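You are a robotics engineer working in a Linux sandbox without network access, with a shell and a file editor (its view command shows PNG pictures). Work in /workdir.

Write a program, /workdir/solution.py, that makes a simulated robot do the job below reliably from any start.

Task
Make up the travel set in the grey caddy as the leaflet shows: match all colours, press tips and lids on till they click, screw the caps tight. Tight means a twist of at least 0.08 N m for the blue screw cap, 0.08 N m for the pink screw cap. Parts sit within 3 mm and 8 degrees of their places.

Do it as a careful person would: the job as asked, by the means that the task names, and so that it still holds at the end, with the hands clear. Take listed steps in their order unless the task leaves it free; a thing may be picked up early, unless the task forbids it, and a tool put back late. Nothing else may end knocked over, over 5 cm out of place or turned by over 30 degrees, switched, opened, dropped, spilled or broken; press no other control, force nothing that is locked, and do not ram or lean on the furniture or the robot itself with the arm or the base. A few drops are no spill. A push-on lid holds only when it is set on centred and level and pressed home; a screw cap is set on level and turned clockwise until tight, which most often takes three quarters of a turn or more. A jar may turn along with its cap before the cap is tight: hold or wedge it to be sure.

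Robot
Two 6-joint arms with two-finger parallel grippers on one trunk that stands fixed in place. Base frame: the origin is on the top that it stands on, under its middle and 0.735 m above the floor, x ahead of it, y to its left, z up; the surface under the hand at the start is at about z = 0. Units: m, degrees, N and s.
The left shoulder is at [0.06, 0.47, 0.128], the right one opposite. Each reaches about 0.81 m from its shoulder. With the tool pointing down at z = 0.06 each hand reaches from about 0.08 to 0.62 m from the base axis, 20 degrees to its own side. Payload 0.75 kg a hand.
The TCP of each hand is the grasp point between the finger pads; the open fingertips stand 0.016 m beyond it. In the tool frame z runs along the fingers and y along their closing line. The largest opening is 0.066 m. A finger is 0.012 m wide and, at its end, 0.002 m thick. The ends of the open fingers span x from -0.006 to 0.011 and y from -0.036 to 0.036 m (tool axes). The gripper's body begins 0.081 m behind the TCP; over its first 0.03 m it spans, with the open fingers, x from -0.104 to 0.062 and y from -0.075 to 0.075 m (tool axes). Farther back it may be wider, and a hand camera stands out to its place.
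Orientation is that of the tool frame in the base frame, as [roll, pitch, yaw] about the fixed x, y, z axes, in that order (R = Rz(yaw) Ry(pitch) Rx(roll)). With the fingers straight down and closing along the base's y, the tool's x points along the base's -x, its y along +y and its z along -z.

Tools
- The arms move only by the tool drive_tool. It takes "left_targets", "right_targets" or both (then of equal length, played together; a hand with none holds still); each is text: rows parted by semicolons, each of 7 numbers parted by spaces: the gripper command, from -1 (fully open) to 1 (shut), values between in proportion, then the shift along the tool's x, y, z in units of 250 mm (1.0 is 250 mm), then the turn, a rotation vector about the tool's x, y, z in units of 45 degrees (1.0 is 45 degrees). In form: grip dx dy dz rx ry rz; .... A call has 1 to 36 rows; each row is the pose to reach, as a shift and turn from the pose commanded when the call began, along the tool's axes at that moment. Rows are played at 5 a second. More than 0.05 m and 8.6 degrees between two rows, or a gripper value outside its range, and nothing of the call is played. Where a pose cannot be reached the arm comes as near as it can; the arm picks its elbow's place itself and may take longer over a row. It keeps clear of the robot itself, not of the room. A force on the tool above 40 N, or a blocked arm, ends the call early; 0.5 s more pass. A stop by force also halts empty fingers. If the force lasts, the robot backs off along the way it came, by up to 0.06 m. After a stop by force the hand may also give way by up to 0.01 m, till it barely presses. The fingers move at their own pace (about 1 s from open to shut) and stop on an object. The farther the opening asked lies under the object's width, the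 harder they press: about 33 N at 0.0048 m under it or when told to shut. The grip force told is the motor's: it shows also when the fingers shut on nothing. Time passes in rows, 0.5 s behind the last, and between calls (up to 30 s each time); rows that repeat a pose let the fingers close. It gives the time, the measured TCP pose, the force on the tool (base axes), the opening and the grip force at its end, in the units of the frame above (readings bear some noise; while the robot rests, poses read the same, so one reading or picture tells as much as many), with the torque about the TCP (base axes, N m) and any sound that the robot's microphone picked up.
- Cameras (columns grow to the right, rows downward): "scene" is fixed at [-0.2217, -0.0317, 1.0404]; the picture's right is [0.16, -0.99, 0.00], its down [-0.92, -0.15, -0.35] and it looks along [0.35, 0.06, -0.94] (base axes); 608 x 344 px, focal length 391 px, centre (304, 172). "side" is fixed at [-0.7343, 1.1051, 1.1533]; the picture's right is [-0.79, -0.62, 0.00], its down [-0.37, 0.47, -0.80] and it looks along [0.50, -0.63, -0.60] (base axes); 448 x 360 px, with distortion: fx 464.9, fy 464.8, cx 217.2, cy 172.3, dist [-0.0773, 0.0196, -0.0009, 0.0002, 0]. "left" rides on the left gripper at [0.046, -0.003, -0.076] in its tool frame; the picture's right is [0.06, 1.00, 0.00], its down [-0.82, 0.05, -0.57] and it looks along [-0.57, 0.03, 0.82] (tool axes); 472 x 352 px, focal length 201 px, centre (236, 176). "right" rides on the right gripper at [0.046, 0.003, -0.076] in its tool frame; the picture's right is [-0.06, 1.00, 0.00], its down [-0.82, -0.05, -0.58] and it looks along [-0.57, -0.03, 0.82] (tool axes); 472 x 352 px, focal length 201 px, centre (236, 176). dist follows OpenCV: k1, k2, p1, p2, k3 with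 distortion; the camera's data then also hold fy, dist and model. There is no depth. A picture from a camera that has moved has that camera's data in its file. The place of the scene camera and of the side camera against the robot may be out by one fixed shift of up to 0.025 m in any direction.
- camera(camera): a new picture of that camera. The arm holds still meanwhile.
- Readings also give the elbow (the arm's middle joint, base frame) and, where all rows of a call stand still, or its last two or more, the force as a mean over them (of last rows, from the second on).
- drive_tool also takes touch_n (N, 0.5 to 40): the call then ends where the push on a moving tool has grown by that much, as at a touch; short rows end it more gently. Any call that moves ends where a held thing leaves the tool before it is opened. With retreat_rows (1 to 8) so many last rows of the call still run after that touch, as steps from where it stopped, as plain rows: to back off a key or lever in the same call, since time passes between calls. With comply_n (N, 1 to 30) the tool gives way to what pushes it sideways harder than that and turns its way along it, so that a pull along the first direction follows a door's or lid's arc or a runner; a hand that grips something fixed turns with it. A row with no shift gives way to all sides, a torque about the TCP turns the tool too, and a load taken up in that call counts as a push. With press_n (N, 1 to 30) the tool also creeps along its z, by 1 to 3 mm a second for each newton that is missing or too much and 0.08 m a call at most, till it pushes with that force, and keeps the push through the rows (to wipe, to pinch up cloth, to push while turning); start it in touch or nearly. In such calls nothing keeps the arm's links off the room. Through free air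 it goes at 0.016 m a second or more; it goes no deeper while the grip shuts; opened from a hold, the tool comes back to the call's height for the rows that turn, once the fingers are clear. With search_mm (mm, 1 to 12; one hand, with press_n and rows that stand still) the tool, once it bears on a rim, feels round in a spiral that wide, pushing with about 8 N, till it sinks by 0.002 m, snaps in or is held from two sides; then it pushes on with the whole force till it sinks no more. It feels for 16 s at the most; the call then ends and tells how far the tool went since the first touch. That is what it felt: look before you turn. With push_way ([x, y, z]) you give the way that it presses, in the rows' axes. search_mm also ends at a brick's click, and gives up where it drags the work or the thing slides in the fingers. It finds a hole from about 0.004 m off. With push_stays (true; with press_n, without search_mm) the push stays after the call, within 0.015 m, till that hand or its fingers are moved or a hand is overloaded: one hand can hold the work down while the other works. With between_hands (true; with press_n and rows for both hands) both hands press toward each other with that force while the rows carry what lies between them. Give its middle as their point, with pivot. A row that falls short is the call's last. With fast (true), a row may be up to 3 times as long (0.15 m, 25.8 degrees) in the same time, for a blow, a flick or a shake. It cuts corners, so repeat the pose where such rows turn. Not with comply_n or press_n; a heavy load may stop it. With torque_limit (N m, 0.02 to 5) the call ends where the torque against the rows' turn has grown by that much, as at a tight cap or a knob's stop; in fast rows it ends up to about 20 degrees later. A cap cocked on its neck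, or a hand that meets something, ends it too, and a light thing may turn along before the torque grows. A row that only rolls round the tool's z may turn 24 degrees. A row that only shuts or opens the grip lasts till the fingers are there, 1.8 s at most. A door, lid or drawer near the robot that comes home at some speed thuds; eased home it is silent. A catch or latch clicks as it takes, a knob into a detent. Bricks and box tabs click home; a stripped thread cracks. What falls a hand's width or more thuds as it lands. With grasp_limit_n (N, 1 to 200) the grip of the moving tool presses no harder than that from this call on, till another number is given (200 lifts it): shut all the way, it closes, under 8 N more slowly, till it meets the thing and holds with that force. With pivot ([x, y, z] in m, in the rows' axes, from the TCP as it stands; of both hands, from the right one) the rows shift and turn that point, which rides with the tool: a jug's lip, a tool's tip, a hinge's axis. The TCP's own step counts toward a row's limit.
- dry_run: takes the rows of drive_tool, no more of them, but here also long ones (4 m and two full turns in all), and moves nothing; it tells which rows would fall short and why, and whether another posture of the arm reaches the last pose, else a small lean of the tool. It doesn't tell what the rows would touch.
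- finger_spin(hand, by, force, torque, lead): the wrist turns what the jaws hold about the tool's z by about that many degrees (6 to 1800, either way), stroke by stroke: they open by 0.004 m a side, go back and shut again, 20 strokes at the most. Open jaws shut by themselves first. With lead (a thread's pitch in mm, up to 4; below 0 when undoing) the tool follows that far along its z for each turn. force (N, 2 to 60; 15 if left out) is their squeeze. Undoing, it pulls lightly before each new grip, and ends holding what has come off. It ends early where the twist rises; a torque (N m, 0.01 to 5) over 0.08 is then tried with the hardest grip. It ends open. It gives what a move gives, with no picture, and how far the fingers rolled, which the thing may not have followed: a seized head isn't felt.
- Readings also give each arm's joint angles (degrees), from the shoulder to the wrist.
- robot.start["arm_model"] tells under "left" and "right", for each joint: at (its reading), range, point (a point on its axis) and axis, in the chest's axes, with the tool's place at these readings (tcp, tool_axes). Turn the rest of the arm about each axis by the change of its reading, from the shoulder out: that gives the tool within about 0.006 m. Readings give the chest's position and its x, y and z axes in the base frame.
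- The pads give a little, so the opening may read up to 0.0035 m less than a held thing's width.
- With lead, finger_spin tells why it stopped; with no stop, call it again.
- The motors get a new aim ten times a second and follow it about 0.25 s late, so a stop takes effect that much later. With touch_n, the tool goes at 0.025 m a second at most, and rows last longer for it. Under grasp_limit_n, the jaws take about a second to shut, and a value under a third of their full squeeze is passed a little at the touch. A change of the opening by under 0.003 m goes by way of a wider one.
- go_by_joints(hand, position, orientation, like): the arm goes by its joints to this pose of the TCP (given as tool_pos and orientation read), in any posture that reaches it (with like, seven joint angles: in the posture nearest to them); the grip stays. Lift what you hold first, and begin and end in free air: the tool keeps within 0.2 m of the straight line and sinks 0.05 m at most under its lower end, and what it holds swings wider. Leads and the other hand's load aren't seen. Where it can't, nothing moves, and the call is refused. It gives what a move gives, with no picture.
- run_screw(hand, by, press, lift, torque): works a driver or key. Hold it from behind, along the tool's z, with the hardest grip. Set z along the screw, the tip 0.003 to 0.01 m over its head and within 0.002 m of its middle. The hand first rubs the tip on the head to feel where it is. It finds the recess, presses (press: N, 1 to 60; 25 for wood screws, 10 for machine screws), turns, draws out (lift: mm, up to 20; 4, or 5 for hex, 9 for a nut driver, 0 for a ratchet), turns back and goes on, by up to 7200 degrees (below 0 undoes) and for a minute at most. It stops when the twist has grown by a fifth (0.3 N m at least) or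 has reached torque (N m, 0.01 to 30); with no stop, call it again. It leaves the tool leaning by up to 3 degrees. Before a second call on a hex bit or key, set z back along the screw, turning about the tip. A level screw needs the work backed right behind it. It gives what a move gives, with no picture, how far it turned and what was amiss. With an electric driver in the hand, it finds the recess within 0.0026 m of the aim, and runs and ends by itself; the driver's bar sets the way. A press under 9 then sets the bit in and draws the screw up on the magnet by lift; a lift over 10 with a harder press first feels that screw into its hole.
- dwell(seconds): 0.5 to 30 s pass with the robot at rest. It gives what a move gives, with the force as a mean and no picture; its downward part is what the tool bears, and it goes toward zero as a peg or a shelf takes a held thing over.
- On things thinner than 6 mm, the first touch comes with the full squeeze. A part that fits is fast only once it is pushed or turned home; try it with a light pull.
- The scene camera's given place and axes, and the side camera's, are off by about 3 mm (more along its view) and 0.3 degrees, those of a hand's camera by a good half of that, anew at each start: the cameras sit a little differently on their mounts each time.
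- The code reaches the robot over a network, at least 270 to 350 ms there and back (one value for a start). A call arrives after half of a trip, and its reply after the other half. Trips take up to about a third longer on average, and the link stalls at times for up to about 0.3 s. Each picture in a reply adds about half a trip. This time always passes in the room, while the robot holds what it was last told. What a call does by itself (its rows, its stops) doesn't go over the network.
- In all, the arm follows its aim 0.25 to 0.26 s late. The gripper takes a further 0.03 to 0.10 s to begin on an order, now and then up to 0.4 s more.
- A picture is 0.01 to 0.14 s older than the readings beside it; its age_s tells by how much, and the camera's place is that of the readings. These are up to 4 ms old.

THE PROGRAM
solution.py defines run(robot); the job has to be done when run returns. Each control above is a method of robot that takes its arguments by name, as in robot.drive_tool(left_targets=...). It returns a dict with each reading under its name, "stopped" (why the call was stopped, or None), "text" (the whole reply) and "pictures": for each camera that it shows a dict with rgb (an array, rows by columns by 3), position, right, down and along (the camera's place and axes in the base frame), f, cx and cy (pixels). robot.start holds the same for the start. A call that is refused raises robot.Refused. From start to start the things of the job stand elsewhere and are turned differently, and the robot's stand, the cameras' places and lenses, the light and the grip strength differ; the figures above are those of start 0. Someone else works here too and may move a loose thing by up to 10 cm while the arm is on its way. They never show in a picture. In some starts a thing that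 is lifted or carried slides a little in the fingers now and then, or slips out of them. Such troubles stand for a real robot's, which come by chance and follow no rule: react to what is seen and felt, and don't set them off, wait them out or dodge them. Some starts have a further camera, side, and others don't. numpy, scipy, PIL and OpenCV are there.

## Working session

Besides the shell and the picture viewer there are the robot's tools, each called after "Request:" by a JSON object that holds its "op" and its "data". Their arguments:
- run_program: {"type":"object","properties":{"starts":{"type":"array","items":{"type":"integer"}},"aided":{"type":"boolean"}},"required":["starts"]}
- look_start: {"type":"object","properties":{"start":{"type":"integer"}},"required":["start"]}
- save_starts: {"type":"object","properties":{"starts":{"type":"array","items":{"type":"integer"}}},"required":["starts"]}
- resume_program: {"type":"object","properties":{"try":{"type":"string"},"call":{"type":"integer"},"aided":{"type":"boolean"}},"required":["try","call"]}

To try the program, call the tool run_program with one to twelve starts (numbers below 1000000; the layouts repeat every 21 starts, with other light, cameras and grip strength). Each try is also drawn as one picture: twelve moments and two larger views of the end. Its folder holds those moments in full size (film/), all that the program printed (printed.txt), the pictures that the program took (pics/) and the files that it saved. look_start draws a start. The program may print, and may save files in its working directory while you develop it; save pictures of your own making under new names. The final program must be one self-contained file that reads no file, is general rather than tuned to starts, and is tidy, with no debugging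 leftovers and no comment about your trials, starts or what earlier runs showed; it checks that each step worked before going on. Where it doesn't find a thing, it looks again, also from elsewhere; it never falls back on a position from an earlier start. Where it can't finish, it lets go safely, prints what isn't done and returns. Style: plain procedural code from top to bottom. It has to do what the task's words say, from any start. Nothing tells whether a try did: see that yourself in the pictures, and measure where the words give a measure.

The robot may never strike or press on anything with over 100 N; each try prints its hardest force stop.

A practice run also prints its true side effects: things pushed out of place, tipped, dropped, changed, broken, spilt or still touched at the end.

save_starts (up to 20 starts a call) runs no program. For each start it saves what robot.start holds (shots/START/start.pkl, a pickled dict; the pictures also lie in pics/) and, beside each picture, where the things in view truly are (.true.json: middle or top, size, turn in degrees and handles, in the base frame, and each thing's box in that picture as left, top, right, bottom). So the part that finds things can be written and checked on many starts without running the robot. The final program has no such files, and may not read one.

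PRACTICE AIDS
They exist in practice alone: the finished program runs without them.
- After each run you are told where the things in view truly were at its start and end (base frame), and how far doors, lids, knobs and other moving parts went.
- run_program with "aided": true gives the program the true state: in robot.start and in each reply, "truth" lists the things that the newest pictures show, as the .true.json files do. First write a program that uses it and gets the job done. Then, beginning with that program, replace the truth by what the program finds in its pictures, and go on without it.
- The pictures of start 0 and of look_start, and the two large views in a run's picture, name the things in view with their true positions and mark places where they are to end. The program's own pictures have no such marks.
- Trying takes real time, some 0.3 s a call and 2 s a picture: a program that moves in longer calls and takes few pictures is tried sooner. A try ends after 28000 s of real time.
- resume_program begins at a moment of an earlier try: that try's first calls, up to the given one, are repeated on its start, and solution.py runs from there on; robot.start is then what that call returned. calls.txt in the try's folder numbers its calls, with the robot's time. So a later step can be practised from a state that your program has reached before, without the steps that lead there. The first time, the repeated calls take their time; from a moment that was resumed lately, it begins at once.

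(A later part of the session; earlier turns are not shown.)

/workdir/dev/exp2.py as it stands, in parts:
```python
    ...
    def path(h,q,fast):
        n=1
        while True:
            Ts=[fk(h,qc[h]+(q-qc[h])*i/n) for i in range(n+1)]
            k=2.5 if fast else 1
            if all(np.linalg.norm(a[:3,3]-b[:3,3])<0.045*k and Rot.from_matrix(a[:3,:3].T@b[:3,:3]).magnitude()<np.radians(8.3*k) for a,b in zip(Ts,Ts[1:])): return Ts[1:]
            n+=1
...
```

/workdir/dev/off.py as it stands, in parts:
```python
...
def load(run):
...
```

View /workdir/runs/041_start193/film.png

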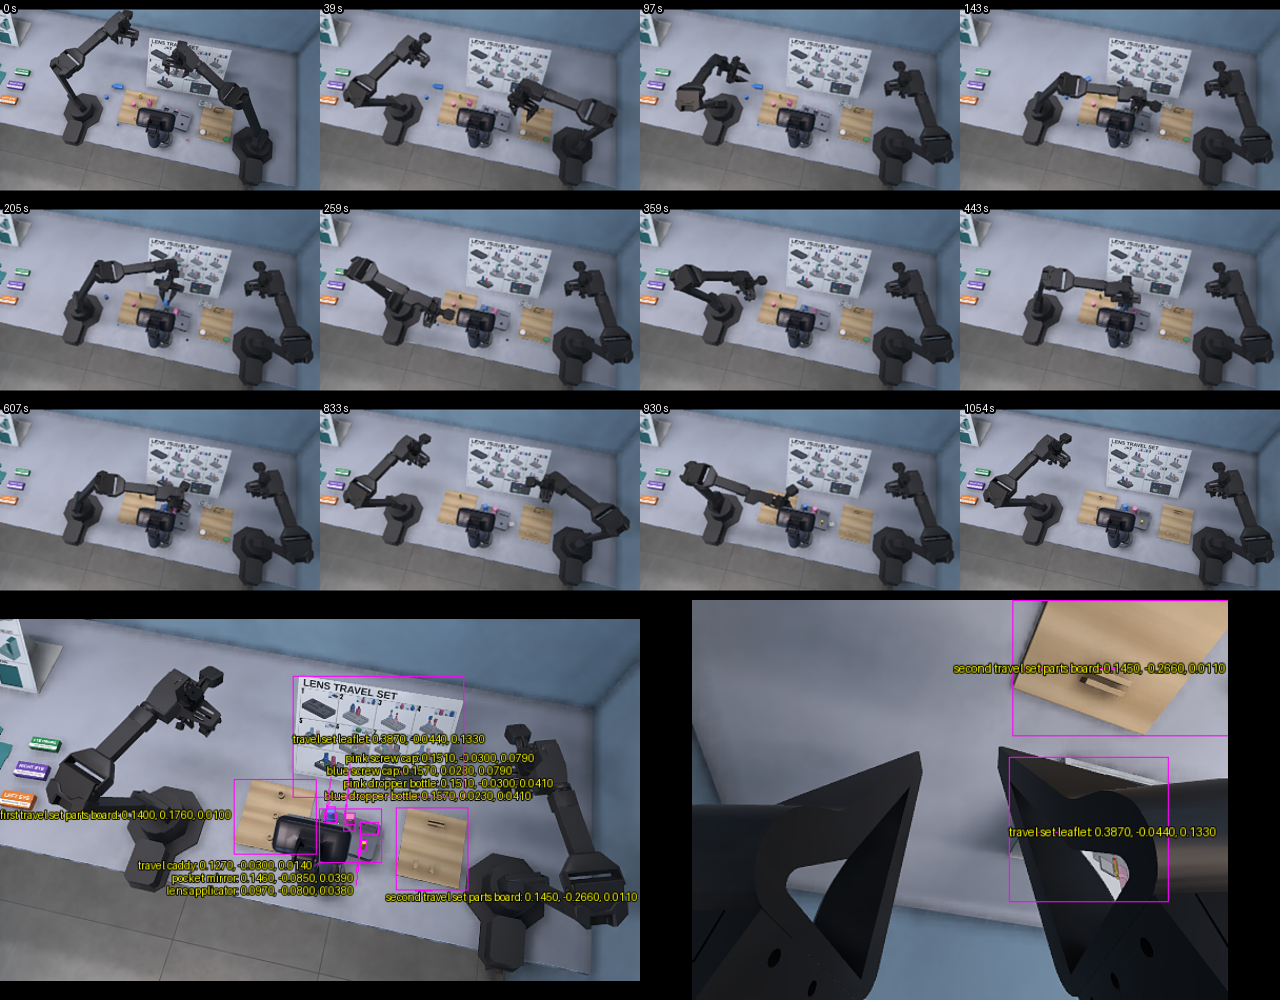

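View /workdir/runs/041_start199/film.png

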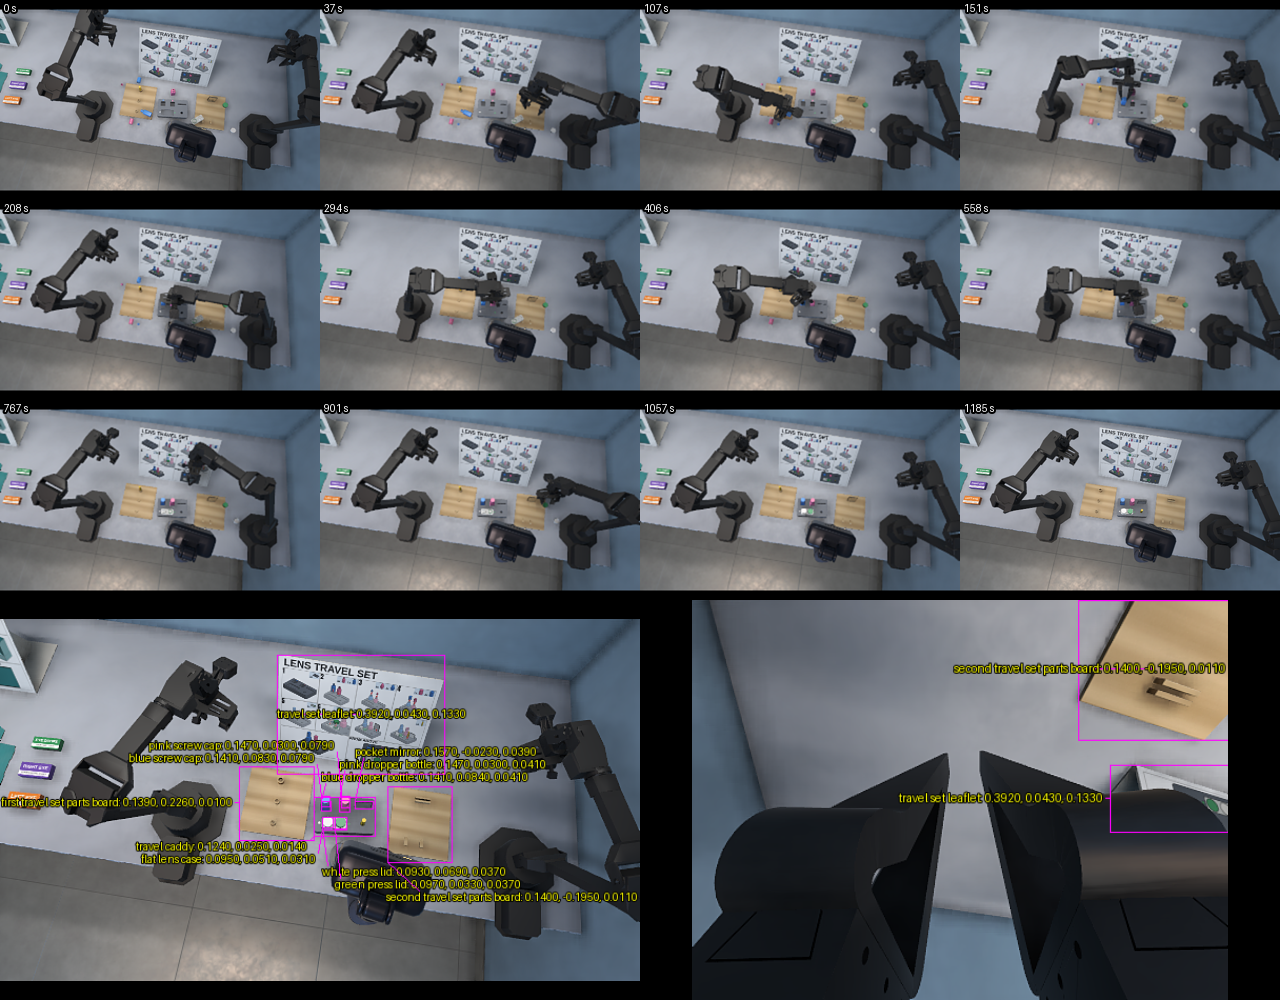

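```bash
cd /workdir; cat /tmp/bash_jobs.1000/e1f5336be625/stdout | tail -20; ls runs/041_start193 | head -20; ls runs/041_start193/pics | wc -l; for s in 192 193 194 195 196 197 198 199 200 201 202 203; do echo -n "$s: clicks "; grep -c -i "click" runs/041_start$s/calls.txt; done; head -5 runs/041_start193/calls.txt | cut -c1-300; cmp solution.py runs/041_start193/solution.py && echo SAME
```

```text
5 ([153.0, -39.0], 162) sim 668 cpu 28 moved 0  [] {'the left arm cannot reach there': 1}
9 ([169.0, -62.0], -170) sim 657 cpu 23 moved 0  [] {'the left arm cannot reach there': 1}
14 ([165.0, 28.0], -8) sim 551 cpu 67 moved 0 LEFT ['blue tip', 'blue cap'] {'no hand can take the blue tip': 14}
31 ([180.0, 11.0], 83) sim 545 cpu 156 moved 8 LEFT ['pink cap'] {'there is no free way for the left arm': 8}
63 ([132.0, -70.0], 85) sim 605 cpu 98 moved 0 LEFT ['pink cap'] {'no hand can take the pink cap': 14}
73 ([143.0, -56.0], -94) sim 579 cpu 129 moved 1 LEFT ['pink tip', 'pink cap'] {'no hand can take the pink tip': 14}
87
calls.txt
film
film.png
pics
printed.txt
solution.py
350
192: clicks 0
193: clicks 0
194: clicks 0
195: clicks 0
196: clicks 0
197: clicks 0
198: clicks 0
199: clicks 0
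200: clicks 0
201: clicks 0
202: clicks 0
203: clicks 0
1 0.9 s go_by_joints
2 2.9 s drive_tool
3 3.9 s go_by_joints
4 6.9 s drive_tool
5 9.2 s drive_tool
SAME
```

```bash
cd /workdir && ls runs/041_start193/pics | head -12; for s in 193 195 196 199; do echo == $s; grep -n -E "finger_spin|run_screw" runs/041_start$s/calls.txt | head -5; done; grep -n "^def " solution.py | sed -n '95,200p'
```

```text
000_left.json
000_left.png
000_right.json
000_right.png
000_scene.json
000_scene.png
000_side.json
000_side.png
008_left.json
008_left.png
012_left.json
012_left.png
== 193
== 195
== 196
== 199
1124:def improved(name, frame, views, maps):
1138:def candidates(name, views, count=5):
1163:def centre_of(name, frame):
1167:def may_lean(name, frame, flat=False):
1175:def settled(name, frame, leaning):
1193:def turned_over(name, frame):
1198:def wrong_way_round(name, frame, views, uneven=0.22, margin=0):
1210:def fit_loose(name, expected, views, reaches, known=True):
1235:def lookalikes(name, frame, views):
1246:def locate(name, views):
1259:def locate_holder(board, views, least=-1):
1277:def locate_fixtures(views):
1318:def hold_of(pinch, slant, spin):
1324:def comfort(hand, tools, opening, things, leeway=0.0):
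1347:def cheapest(hand, tools, openings, things, leeway=0.0):
1353:def approach(grasp):
1358:def grasps_of(name, frame, hand, things, leeway=0.0):
1385:def best_plan(name, grasps, goal, depth, things):
1410:def free_spots(name, hand, shared=False):
1430:def resting_poses(name, spot):
1439:def plan_for(name, aside=False):
1470:def pushers(name, way):
1491:def plan_shove(name, limit):
1512:def overhead(hand, tool, opening):
1520:def viewpoints(point, taken):
1552:def seat_of(name):
1557:def turn_in_seat(name):
1563:def move_with_riders(name, frame):
1570:def refit_caddy(view, riders=()):
1598:def sight_seat(name, view):
1609:def height_in_seat(name, view):
1638:def judge(name, view, leeway=3.5):
1647:def convincing(found):
1651:def review(name, view):
1670:def review_around(point, view):
1677:def mirror_by_corners(view, expected, track):
1700:def refit_held(hand, view, way=-UP, slides=(3, 6, 9), swings=()):
1731:def sideways(hand):
1736:def side_looks(hand, tool):
1745:def look_at(point, taken):
1758:def hunt_caddy():
1768:def hunt(name):
1810:def grasp_pose(name, plan):
1816:def between_pads(name, hold, plan):
1826:def sight_part(name, views):
1844:def squeeze(hand, name):
1850:def shut_on(name, plan):
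1869:def grip(name, plan):
1903:def open_up(hand, opening):
1909:def let_go(hand, opening):
1914:def set_down(hand, goal):
1937:def mouth_of(name, plan):
1941:def sunk(name):
1945:def leaning(mouth, way, back, height, tilt):
1949:def outward(hand, point):
1954:def ways_in(name, plan):
1971:def hover(name, plan, way, height):
1977:def upside_down(arm):
1983:def sight_work(hand, swings=()):
1996:def come_down(name, plan, way):
2006:def lead_in(name, plan, way):
2021:def lower(name, plan):
2030:def bottle_hangs_on(name, view):
2042:def insert(name, plan):
2089:def press_home(name, plan):
2103:def shove(name, hand, tool, step):
2125:def deliver(name, aside=False):
2146:def push_again(name):
2160:def free_arc(name):
2175:def twist_by(hand, axis, angle):
2181:def stroke(hand, steps, twists):
2197:def screw(name):
2228:def places_to_leave(hand):
2241:def recover(hand):
2278:def begin(robot):
2295:def forget_errors():
2300:def survey_pictures(step_aside):
2317:def survey():
2342:def ready(name):
2349:def in_the_way(name):
2357:def work_on(name, make_room):
2382:def inspect():
2395:def make_up_set():
2405:def run(robot):
```

```bash
cd /workdir && sed -n 2025,2418p solution.py
```

```text
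        if kind(name) in ('cap', *SNAPPING) or arms[hand]['push'] > 6:
            break
        bear(hand, raised(mouth_of(name, plan), -level), -(3 if level == depth else 1) * UP, 2)


def bottle_hangs_on(name, view):
    """Whether the cap has caught the thread after all, so that its bottle has come up with it."""
    bottle = SEATS[name][0]
    refit_held(view['hand'], view)
    sight_seat(name, view)
    hanging = place[name] @ shift(z=-(SEATS[name][1][Z] + 5) * MM)
    hanging = hanging @ turn(Z, heading(inverse(hanging) @ place[bottle]))
    stands = fit(bottle, place[bottle], [view], (0.4, 0.4, 0.2, 1, 1, 1), reaches=(4, 3, 2, 1.5))
    hangs = fit(bottle, hanging, [view], (0.4, 0.4, 0.7, 1.5, 1.5, 1.5), pose(position=place[name][:3, 3]), reaches=(4, 3, 2, 1.5))
    return hangs['share'] > 0.8 and hangs['count'] > 1.4 * stands['count'] + 4


def insert(name, plan):
    """Brings the held part over its seat and into it; further tries lean another way and aim a little aside."""
    hand = plan['hand']
    arm = arms[hand]
    over_nozzle, stops_on_nozzle = 0.017 * (kind(name) == 'cap'), 0
    session['offered'].add(name)
    for _ in range(2):
        before = place['caddy']
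        travel(hand, overhead(hand, hover(name, plan, ways_in(name, plan)[0], 0.022 + over_nozzle), arm['width']))
        shown = sight_work(hand)
        if length(place['caddy'][:3, 3] - before[:3, 3]) < 0.012:
            break
    ways = ways_in(name, plan)
    if sunk(name) < -0.04 - over_nozzle:
        travel(hand, joints_for(hand, hover(name, plan, ways[0], 0.02 + over_nozzle)))
    if not shown:
        glide(hand, hover(name, plan, ways[0], over_nozzle + 0.01))
        shown = sight_work(hand)
    for attempt, aside in enumerate((0, 0, 2, -2, 3.5, -3.5)):
        way, plan['aside'] = ways[attempt % 2 % len(ways)], sideways(hand) * aside * MM
        if over_nozzle and sunk(name) < -0.012:
            trim(hand, hover(name, plan, way, over_nozzle + 0.004), arm['hold'][:3, 3], 1.2 * MM)
        free = come_down(name, plan, way)
        if not sight_work(hand, (-28, -14, 0, 14, 28) * (attempt > 0)) and not shown:
            raise Trouble('the seat of the %s does not show' % name)
        if free:
            trim(hand, hover(name, plan, way, 0.004 if over_nozzle else 0.003), arm['hold'][:3, 3], 0.9 * MM)
        early = (tool_pose(hand) - hover(name, plan, way, 0))[Z, 3]
        if not touching(hand):
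            lead_in(name, plan, way)
        elif 0 < early < 0.008:
            arm['anchor'] = arm['hold'] = inverse(tool_pose(hand)) @ raised(tool_pose(hand) @ arm['anchor'], -early)
        if sunk(name) > 2.5 * MM:
            lower(name, plan)
        if sunk(name) > ENTRIES[kind(name)][5] * MM or name in session['fast']:
            return
        glide(hand, raised(tool_pose(hand), max(sunk(name), 0) + 0.005))
        if over_nozzle and bottle_hangs_on(name, look(hand)):
            return bear(hand, raised(seat_of(name), 0.005) @ turn(Z, plan['turn']), -2 * UP, 5)
        stops_on_nozzle += over_nozzle and early > 0.009
        if stops_on_nozzle == 3:
            raise upside_down(arm)
        if not ready(name):
            break
    raise Trouble('the %s does not go in' % name)


def press_home(name, plan):
    """Presses a tip or lid till it clicks, as hard as the arm is stiff enough for, lets go of the part and looks how it stands."""
    hand = plan['hand']
    status[name] = 'started'
    most = min(0.04 / length(give(hand, place[name], UP)[:3]), 29)
    for force in np.unique(np.minimum((7, 12, 18, 24, 29), most)):
        if kind(name) in SNAPPING and name not in session['fast']:
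            bear(hand, raised(mouth_of(name, plan), -sunk(name)), -force * UP, 3)
    leeway = 3.5 if sunk(name) > (SEATS[name][2] - 3) * MM else 1.5
    let_go(hand, plan['release'])
    if not any(judge(name, view, leeway) for view in (side_looks(hand, tool_pose(hand)) if name == 'mirror' else [look(hand)])):
        status[name] = 'done' if name in session['fast'] else 'lost'


def shove(name, hand, tool, step):
    """Pushes a part along the ground with the shut fingertips."""
    before = middle_of(name, place[name])
    session['tried'].append((name, tool))
    session['moved'].append(name)
    park(other_hand(hand))
    travel(hand, overhead(hand, raised(tool, 0.04), SHUT), SHUT)
    views = [look(hand)]
    refit_caddy(views[0])
    travel(hand, joints_for(hand, raised(tool, 0.04)))
    for height in (0.015, 0):
        views.append(look(hand))
        sight_part(name, views)
        if length(middle_of(name, place[name]) - before) > 0.012:
            raise Trouble('the %s lies otherwise than it seemed' % name)
        goal = shift(*(middle_of(name, place[name]) - before) * [1, 1, 0]) @ tool
        trim(hand, raised(goal, height), [PAD_MIDDLE, 0, FINGERTIP], MM, 2)
    place[name], status[name] = dropped(name, shift(*step) @ place[name]), 'lost'
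    glide(hand, shift(*step + 0.004 * unit(step)) @ tool_pose(hand), 0.025, free=False)
    glide(hand, shift(*0.04 * UP - 0.005 * unit(step)) @ tool_pose(hand))


def deliver(name, aside=False):
    """Takes a loose part to its seat, or to a better place."""
    plan = plan_for(name, aside)
    push = plan_shove(name, plan['effort'] - 6 - 2 * session['moved'].count(name) if plan else np.inf)
    if push:
        return shove(name, *push)
    if not plan:
        status[name] = 'lost'
        raise Trouble('no hand can take the %s' % name)
    hand, place[name] = plan['hand'], place[name] @ plan['twin']
    grip(name, plan)
    refit_held(hand, look(hand), sideways(hand), (-3, 3))
    glide(hand, raised(tool_pose(hand), 0.03))
    if 'stop' in plan:
        session['moved'].append(name)
        set_down(hand, plan['stop'] @ turn(Z, plan['turn']))
    else:
        insert(name, plan)
        press_home(name, plan)


def push_again(name):
    """Grips a part that has stuck on its way in and pushes it on; if that fails, it is to be put in anew."""
    grasps = [grasp for hand in HANDS for grasp in grasps_of(name, place[name], hand, all_but(name), 2)]
    if not grasps:
        raise Trouble('no hand can take the %s' % name)
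    plan = min(grasps, key=lambda grasp: grasp['cost'])
    grip(name, plan)
    plan.update(turn=turn_in_seat(name), release=plan['opening'])
    lower(name, plan)
    press_home(name, plan)
    if status[name] == 'started':
        status[name] = 'loose'


def free_arc(name):
    """The hand that can turn the cap farthest in one stroke, the cap's heading at the start, and the number of steps."""
    hold, best = hold_of(CAP_PINCH, 0, 0), (None, 0, 0)
    for hand in sorted(HANDS, key=parked):
        q = np.tile(joints_for(hand, upright(place[name]) @ inverse(hold)), (27, 1))
        q[:, 5] = -SIDE[hand] * np.linspace(-13, 13, 27) * CAP_STEP / 2
        tools = tool_pose(hand, q)
        good = comfort(hand, np.stack([tools, raised(tools, 0.04)], 1), CAP_OPENING, all_but(name, name.replace('cap', 'tip'))) < 5
        for first in np.flatnonzero(good):
            steps = (np.r_[good[first:], False].argmin() - 1) // 2
            if steps > best[2] + 2 * (best[0] not in (None, hand)):
                best = hand, heading(tools[first] @ hold), steps
    return best


def twist_by(hand, axis, angle):
    """Turns the held cap clockwise about this upright axis while pressing it down."""
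    cap = place[arms[hand]['part']]
    bear(hand, shift(*axis[:2], cap[Z, 3]) @ turn(Z, heading(cap) - angle), -5 * UP, int(np.ceil(abs(angle) / (8.1 * DEG))))


def stroke(hand, steps, twists):
    """Turns the held cap on by so many steps; tells whether it has come tight."""
    arm = arms[hand]
    axis = place[arm['part']][:3, 3]
    while steps > 0.1:
        share = 1 / 3 if twists[-1] > np.median(twists) + TWIST_SCATTER + 0.02 else 1
        twist_by(hand, axis, share * CAP_STEP)
        steps -= share
        twists.append(arm['twist'])
        if np.clip(twists[-4:] - np.median(twists) - TWIST_SCATTER, 0, TIGHT_TWIST - 0.005).sum() > TIGHT_TWIST:
            return True
        if length((place[arm['part']][:3, 3] - axis)[:2]) > 0.004 or not within_range(arm['q'] + [0, 0, 0, 0, 0, -SIDE[hand] * 1.5 * CAP_STEP]):
            break
    return False


def screw(name):
    """Turns a cap that sits on its neck, stroke by stroke, till it is tight."""
    hand, first, steps = free_arc(name)
    if not hand:
        raise Trouble('no hand can turn the %s' % name)
    plan = {'hand': hand, 'pinch': CAP_PINCH, 'slant': 0, 'spin': 0, 'opening': CAP_OPENING}
    arm, twists = arms[hand], [RUNNING_TWIST] * 5
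    place[name] = shift(*place[name][:3, 3]) @ turn(Z, first)
    grip(name, plan)
    for _ in range(int(np.ceil(60 / steps))):
        axis, start = place[name][:2, 3], arm['q'][5]
        tight = stroke(hand, steps, twists)
        if tight:
            break
        open_up(hand, CAP_OPENING)
        place[name] = shift(*axis, place[name][Z, 3]) @ turn(Z, first)
        back = np.r_[arm['aim'][:5], start]
        play(hand, rows_along(hand, [arm['aim'], back], 0.05, 22 * DEG) + [back], fast=True)
        glide(hand, grasp_pose(name, plan))
        trim(hand, grasp_pose(name, plan), [0, 0, 0.012], 0.9 * MM, 3)
        shut_on(name, plan)
    let_go(hand, CAP_OPENING)
    height = height_in_seat(name, look(hand))
    if height is None:
        status[name] = 'lost'
    if not tight or height is not None and height > 2.5 * MM:
        raise Trouble('the %s does not come tight' % name)
    session['fast'].add(name)
    status[name] = 'done'


def places_to_leave(hand):
    """Poses in which the held part can be left as it is held, the best first; one from a holder goes back there if it can."""
    arm = arms[hand]
    name = arm['part']
    turns = turn(Z, np.arange(0, 360, SYMMETRY.get(kind(name), 30)) * DEG)
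    goals = np.concatenate([[arm['origin']], *(stop @ turns for spot in free_spots(name, hand) for stop in resting_poses(name, spot))])
    tools = goals @ inverse(arm['hold'])
    costs = comfort(hand, np.stack([tools, raised(tools, 0.05)], 1), arm['width'] + 0.01, all_but(name), 1)
    costs += (lean(tools @ turn(X, np.pi)) / (40 * DEG)) ** 2 + lean(goals) + 20 * lean(goals) * (name == 'case')
    costs[0] += -9 if name in HELD_UPRIGHT and lean(goals[0]) < 10 * DEG else 3
    return [goals[k] for k in np.argsort(costs)[:2] if np.isfinite(costs[k])]


def recover(hand):
    """Frees the hand after a trouble; a loose part that it still holds is set down in a safe place."""
    arm = arms[hand]
    name = arm['part']
    if name and status[name] == 'loose' and holding(hand):
        for goal in places_to_leave(hand) + [dropped(name, place[name])]:
            try:
                glide(hand, raised(tool_pose(hand), 0.03 * (place[name][Z, 3] < SAFE_HEIGHT)))
                return set_down(hand, goal)
            except Trouble as trouble:
                if not arm['part'] or not holding(hand):
                    break
    if name:
        status[name] = 'lost'
        place[name] = place[name] if holding(hand) else dropped(name, place[name])
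    try:
        if arm['part'] or arm['opening'] == 0:
            arm['part'] = None
            stay(hand, min(arm['width'] + 0.012, OPEN))
        low = clearance(hand, arm['q'], arm['width'], {'table': pose()}, None, SAFE_HEIGHT)[0]
        if low < SAFE_HEIGHT - 0.01:
            glide(hand, raised(tool_pose(hand), min(SAFE_HEIGHT - low, 0.04)))
    except Trouble as trouble:
        print(trouble)


# ---------------------------------------------------------------- the job

# Tool poses of the right hand (x, y, z, yaw, pitch, roll) that show the table, and the caddy from all sides.
SURVEY = ((0.11, -0.17, 0.18, -30, 10, -20), (0.15, 0, 0.16, -30, -20, -10), (0.11, -0.11, 0.16, 75, -20, -20),
          (0.14, -0.22, 0.16, 75, 20, 30), (0.15, -0.06, 0.15, 180, -10, 0), (0.21, -0.08, 0.17, 165, -30, -30),
          (0.26, -0.26, 0.24, 165, 30, 20))
# The leaflet's steps.
STEPS = (('blue bottle', 'pink bottle'), ('blue tip', 'pink tip'), ('blue cap', 'pink cap'), ('case',),
         ('green lid', 'white lid'), ('mirror',), ('applicator',))


def begin(robot):
    session.clear()
    session.update(robot=robot, work='caddy', tried=[], moved=[], offered=set(), fast=set(), astray=False,
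                   vain={name: [] for name in SEATS})
    status.update(dict.fromkeys(SEATS, 'lost'))
    place.clear()
    # Till the leaflet is found, the arms keep out of the far side of the table, where it faces the robot.
    place.update(FURNITURE, leaflet=shift(0.355, 0, 0) @ turn(Z, -90 * DEG) @ LEAFLET_PANEL)
    for hand in HANDS:
        picture = robot.start['pictures'].get(hand) or robot.camera(camera=hand)['pictures'][hand]
        mount = inverse(read_pose(robot.start, hand)) @ camera_pose(picture)
        arms[hand] = {'sure': False, 'bias': np.zeros(6), 'balance': np.ones(3, np.float32), 'opening': OPEN, 'part': None,
                      'mount': mount, 'given mount': mount}
    forget_errors()
    note(robot.start)


def forget_errors():
    for arm in arms.values():
        arm.update(error=np.zeros(6), flex=np.zeros(6), base=pose())


def survey_pictures(step_aside):
    views = []
    for hand in sorted(HANDS, key=lambda hand: -abs(tool_pose(hand)[Y, 3])):
        travel(hand, home(hand), OPEN)
    for hand in HANDS:
        for spot in SURVEY:
            mirrored = np.multiply(np.add(spot, (0, step_aside, 0, 0, 0, 0)), (1, -1, 1, -1, 1, -1) if hand == 'left' else 1)
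            try:
                travel(hand, joints_for(hand, pointing_down(*mirrored)))
                stay(hand)
                views.append(look(hand))
            except Trouble as trouble:
                print(trouble)
        travel(hand, home(hand))
    return views


def survey():
    """Looks over the table with both hands, learns the arms' errors from the caddy, and finds everything."""
    for step_aside in (0, 0.03, -0.03):
        forget_errors()
        views = survey_pictures(step_aside)
        for hand in HANDS:
            learn_mount(hand, views)
        balance_colours(views)
        sightings = sight_caddy(views)
        if len(sightings) < 4:
            place.pop('caddy', None)
            continue
        sightings = sight_caddy(views, [calibrate(sightings)])
        place['caddy'] = calibrate(sightings)
        good = [sighting['view']['hand'] for sighting in sightings if sighting['miss'] < 6]
        if locate_fixtures([prepare(view) for view in views]) and min(map(good.count, HANDS)) >= 3 and len(good) >= len(sightings) - 2:
            break
    if 'caddy' not in place:
        raise Trouble('the caddy is not to be seen')
    for name in LOOSE:
        found = locate(name, views)
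        if found:
            place[name], status[name] = found['pose'], 'loose' if convincing(found) else 'lost'


def ready(name):
    """Whether the part is still to be done and not given up, and what must come before it is done."""
    before = name.replace('cap', 'tip') if kind(name) == 'cap' else SEATS[name][0]
    given_up = len(session['vain'][name]) >= 3 or session['moved'].count(name) >= 8
    return status[name] != 'done' and not given_up and status.get(before, 'done') == 'done'


def in_the_way(name):
    """The loose part that lies closest by this one or its seat, if any lies close and has not been moved yet."""
    points = np.vstack([mapped(frame, SHAPES[name]['hull']) for frame in (place[name], seat_of(name))])
    gaps = {other: distance(points, {other: place[other]}, 0.03).min() for other in LOOSE
            if other != name and status[other] == 'loose' and other not in session['moved']}
    return min((other for other in gaps if gaps[other] < 0.025), key=gaps.get, default=None)


def work_on(name, make_room):
    """Goes on with a part from however it stands, till it is done or there is trouble."""
    session['work'] = name
    try:
        for _ in range(5):
            if session['astray']:
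                hunt_caddy()
            elif status[name] == 'lost':
                hunt(name)
            elif status[name] == 'loose' and make_room and in_the_way(name):
                deliver(in_the_way(name), aside=True)
            elif status[name] == 'loose':
                deliver(name)
            elif status[name] == 'started' and kind(name) == 'cap':
                screw(name)
            elif status[name] == 'started':
                push_again(name)
            if status[name] == 'done':
                break
    except Trouble as trouble:
        print('%s: %s' % (name, trouble))
        for hand in HANDS:
            recover(hand)


def inspect():
    """Looks at the set from up to three sides; a part that shows at home in none of the views is looked for anew."""
    views, doubtful = [], [name for name in SEATS if status[name] == 'done' and kind(name) != 'tip']
    while doubtful and len(views) < 3:
        view = look_at(place['caddy'][:3, 3] + 0.04 * UP, views)
        if not view:
            return
        views.append(view)
        heights = {name: height_in_seat(name, view) for name in doubtful}
        doubtful = [name for name in doubtful if heights[name] is None or heights[name] > 3.5 * MM]
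    status.update(dict.fromkeys(doubtful, 'lost'))


def make_up_set():
    for round_number in range(2):
        for step in STEPS:
            for attempt in range(10 - 6 * round_number):
                for name in filter(ready, step):
                    work_on(name, attempt in (2, 4, 7))
        if not round_number:
            inspect()


def run(robot):
    begin(robot)
    try:
        survey()
        make_up_set()
    except Trouble as trouble:
        print(trouble)
    for hand in sorted(HANDS, key=parked):
        try:
            park(hand)
        except Trouble as trouble:
            print(trouble)
    missing = [name for name in SEATS if status[name] != 'done']
    print('Not done: ' + ', '.join(missing) if missing else 'The travel set is made up.')
```

```bash
cd /workdir && cat > /tmp/tipcheck.py <<'EOF'
import json, glob, os, numpy as np, cv2
ends = {193: (0.151, -0.03), 195: (0.164, 0.064), 196: (0.164, 0.016), 199: (0.147, 0.03)}
rows = []
for s, (x, y) in ends.items():
    tiles = []
    for j in sorted(glob.glob(f'runs/041_start{s}/pics/*.json')):
        if 'true' in j or 'scene' in j or 'side' in j:
            continue
        c = json.load(open(j))
        d = np.array([x, y, 0.07]) - np.array(c['position'])
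        z = d @ np.array(c['along'])
        if z < 0.06 or np.linalg.norm(d) > 0.2:
            continue
        u = c['cx'] + c['f'] * (d @ np.array(c['right'])) / z
        v = c['cy'] + c['f'] * (d @ np.array(c['down'])) / z
        if not (40 < u < 430 and 30 < v < 300):
            continue
        im = cv2.imread(j[:-5] + '.png')
        t = cv2.getRectSubPix(im, (110, 110), (float(u), float(v)))
        cv2.putText(t, f"{s}:{os.path.basename(j)[:3]}", (2, 10), 0, 0.35, (0, 255, 255), 1)
        tiles.append(t)
    print(s, len(tiles))
    idx = np.linspace(0, len(tiles) - 1, 26).astype(int)
    tiles = [tiles[i] for i in idx]
    rows += [np.hstack(tiles[:13]), np.hstack(tiles[13:])]
cv2.imwrite('/tmp/tipcheck.png', np.vstack(rows))
EOF
python3 /tmp/tipcheck.py
```

```text
193 47
195 56
196 45
199 54
```

View /tmp/tipcheck.png

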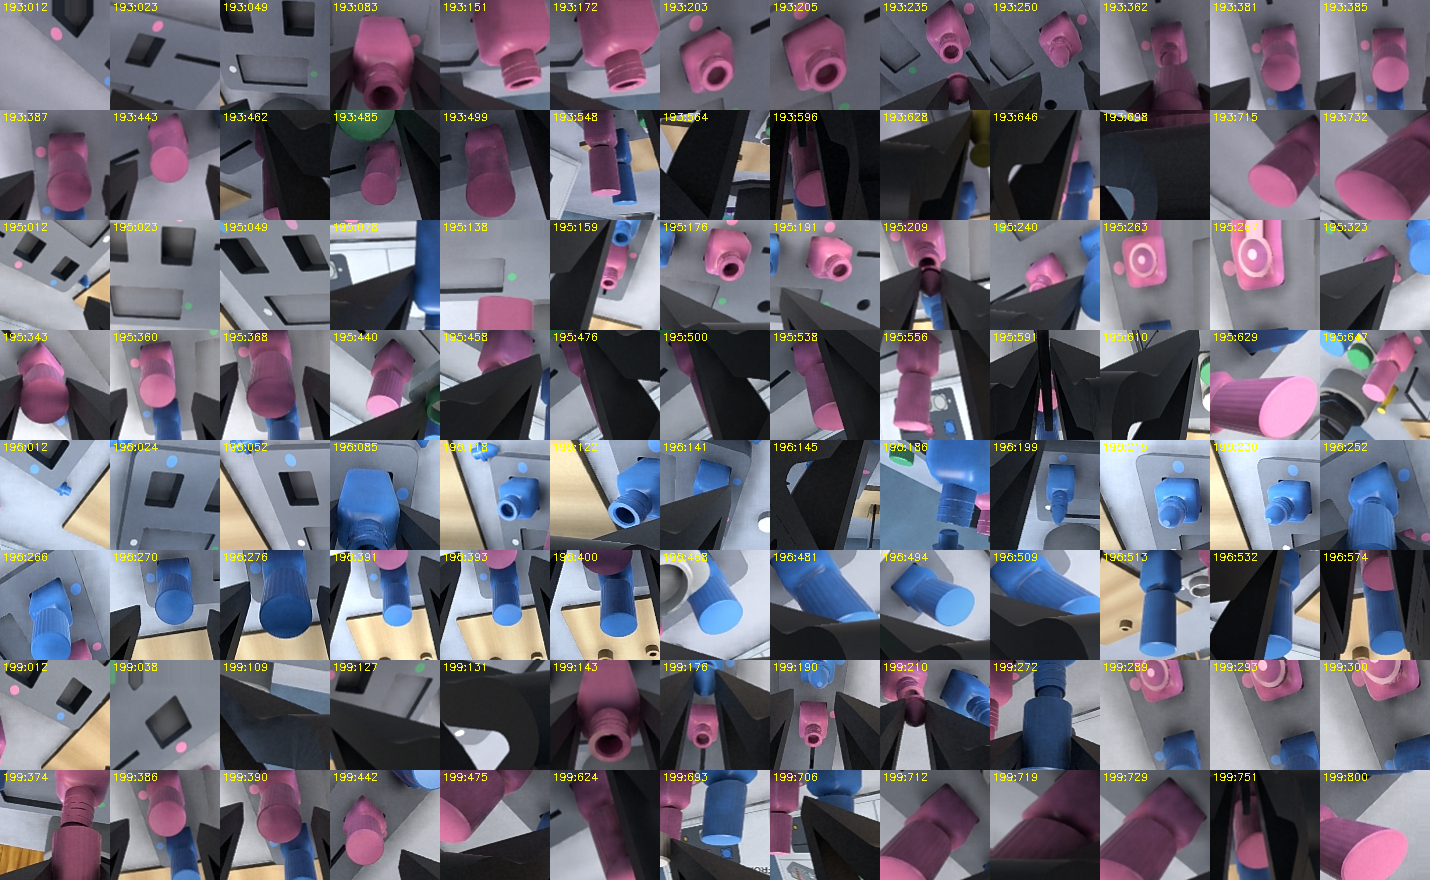

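```bash
cd /workdir && grep -i -E "left the tool|slip|Not done|upside" runs/040_start*/printed.txt runs/041_start*/printed.txt | cut -c1-190; echo; grep -l "The travel set is made up" runs/040_start*/printed.txt runs/041_start*/printed.txt | wc -l; cmp solution.py runs/041_start203/solution.py && cmp solution.py runs/040_start180/solution.py && echo SAME; python3 -m py_compile solution.py && grep -n -E "^(import|from) " solution.py
```

```text
runs/040_start187/printed.txt:blue tip: the left arm was stopped: stopped in row 10 (left hand): the held thing left the tool; the commanded pose is now the measured one
runs/040_start187/printed.txt:pink cap: the pink cap is upside down
runs/040_start187/printed.txt:Not done: blue tip, blue cap
runs/040_start188/printed.txt:blue bottle: the left arm was stopped: stopped in row 10 (left hand): the held thing left the tool; the commanded pose is now the measured one
runs/040_start189/printed.txt:case: the right arm was stopped: stopped in row 10 (right hand): the held thing left the tool; the commanded pose is now the measured one
runs/041_start193/printed.txt:white lid: the right arm was stopped: stopped in row 10 (right hand): the held thing left the tool; the commanded pose is now the measured one
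runs/041_start199/printed.txt:white lid: the right arm was stopped: stopped in row 9 (right hand): the held thing left the tool; the commanded pose is now the measured one

23
SAME
5:from itertools import product
7:import cv2
8:import numpy as np
9:from scipy.ndimage import binary_fill_holes
10:from scipy.optimize import least_squares
11:from scipy.spatial.transform import Rotation
```

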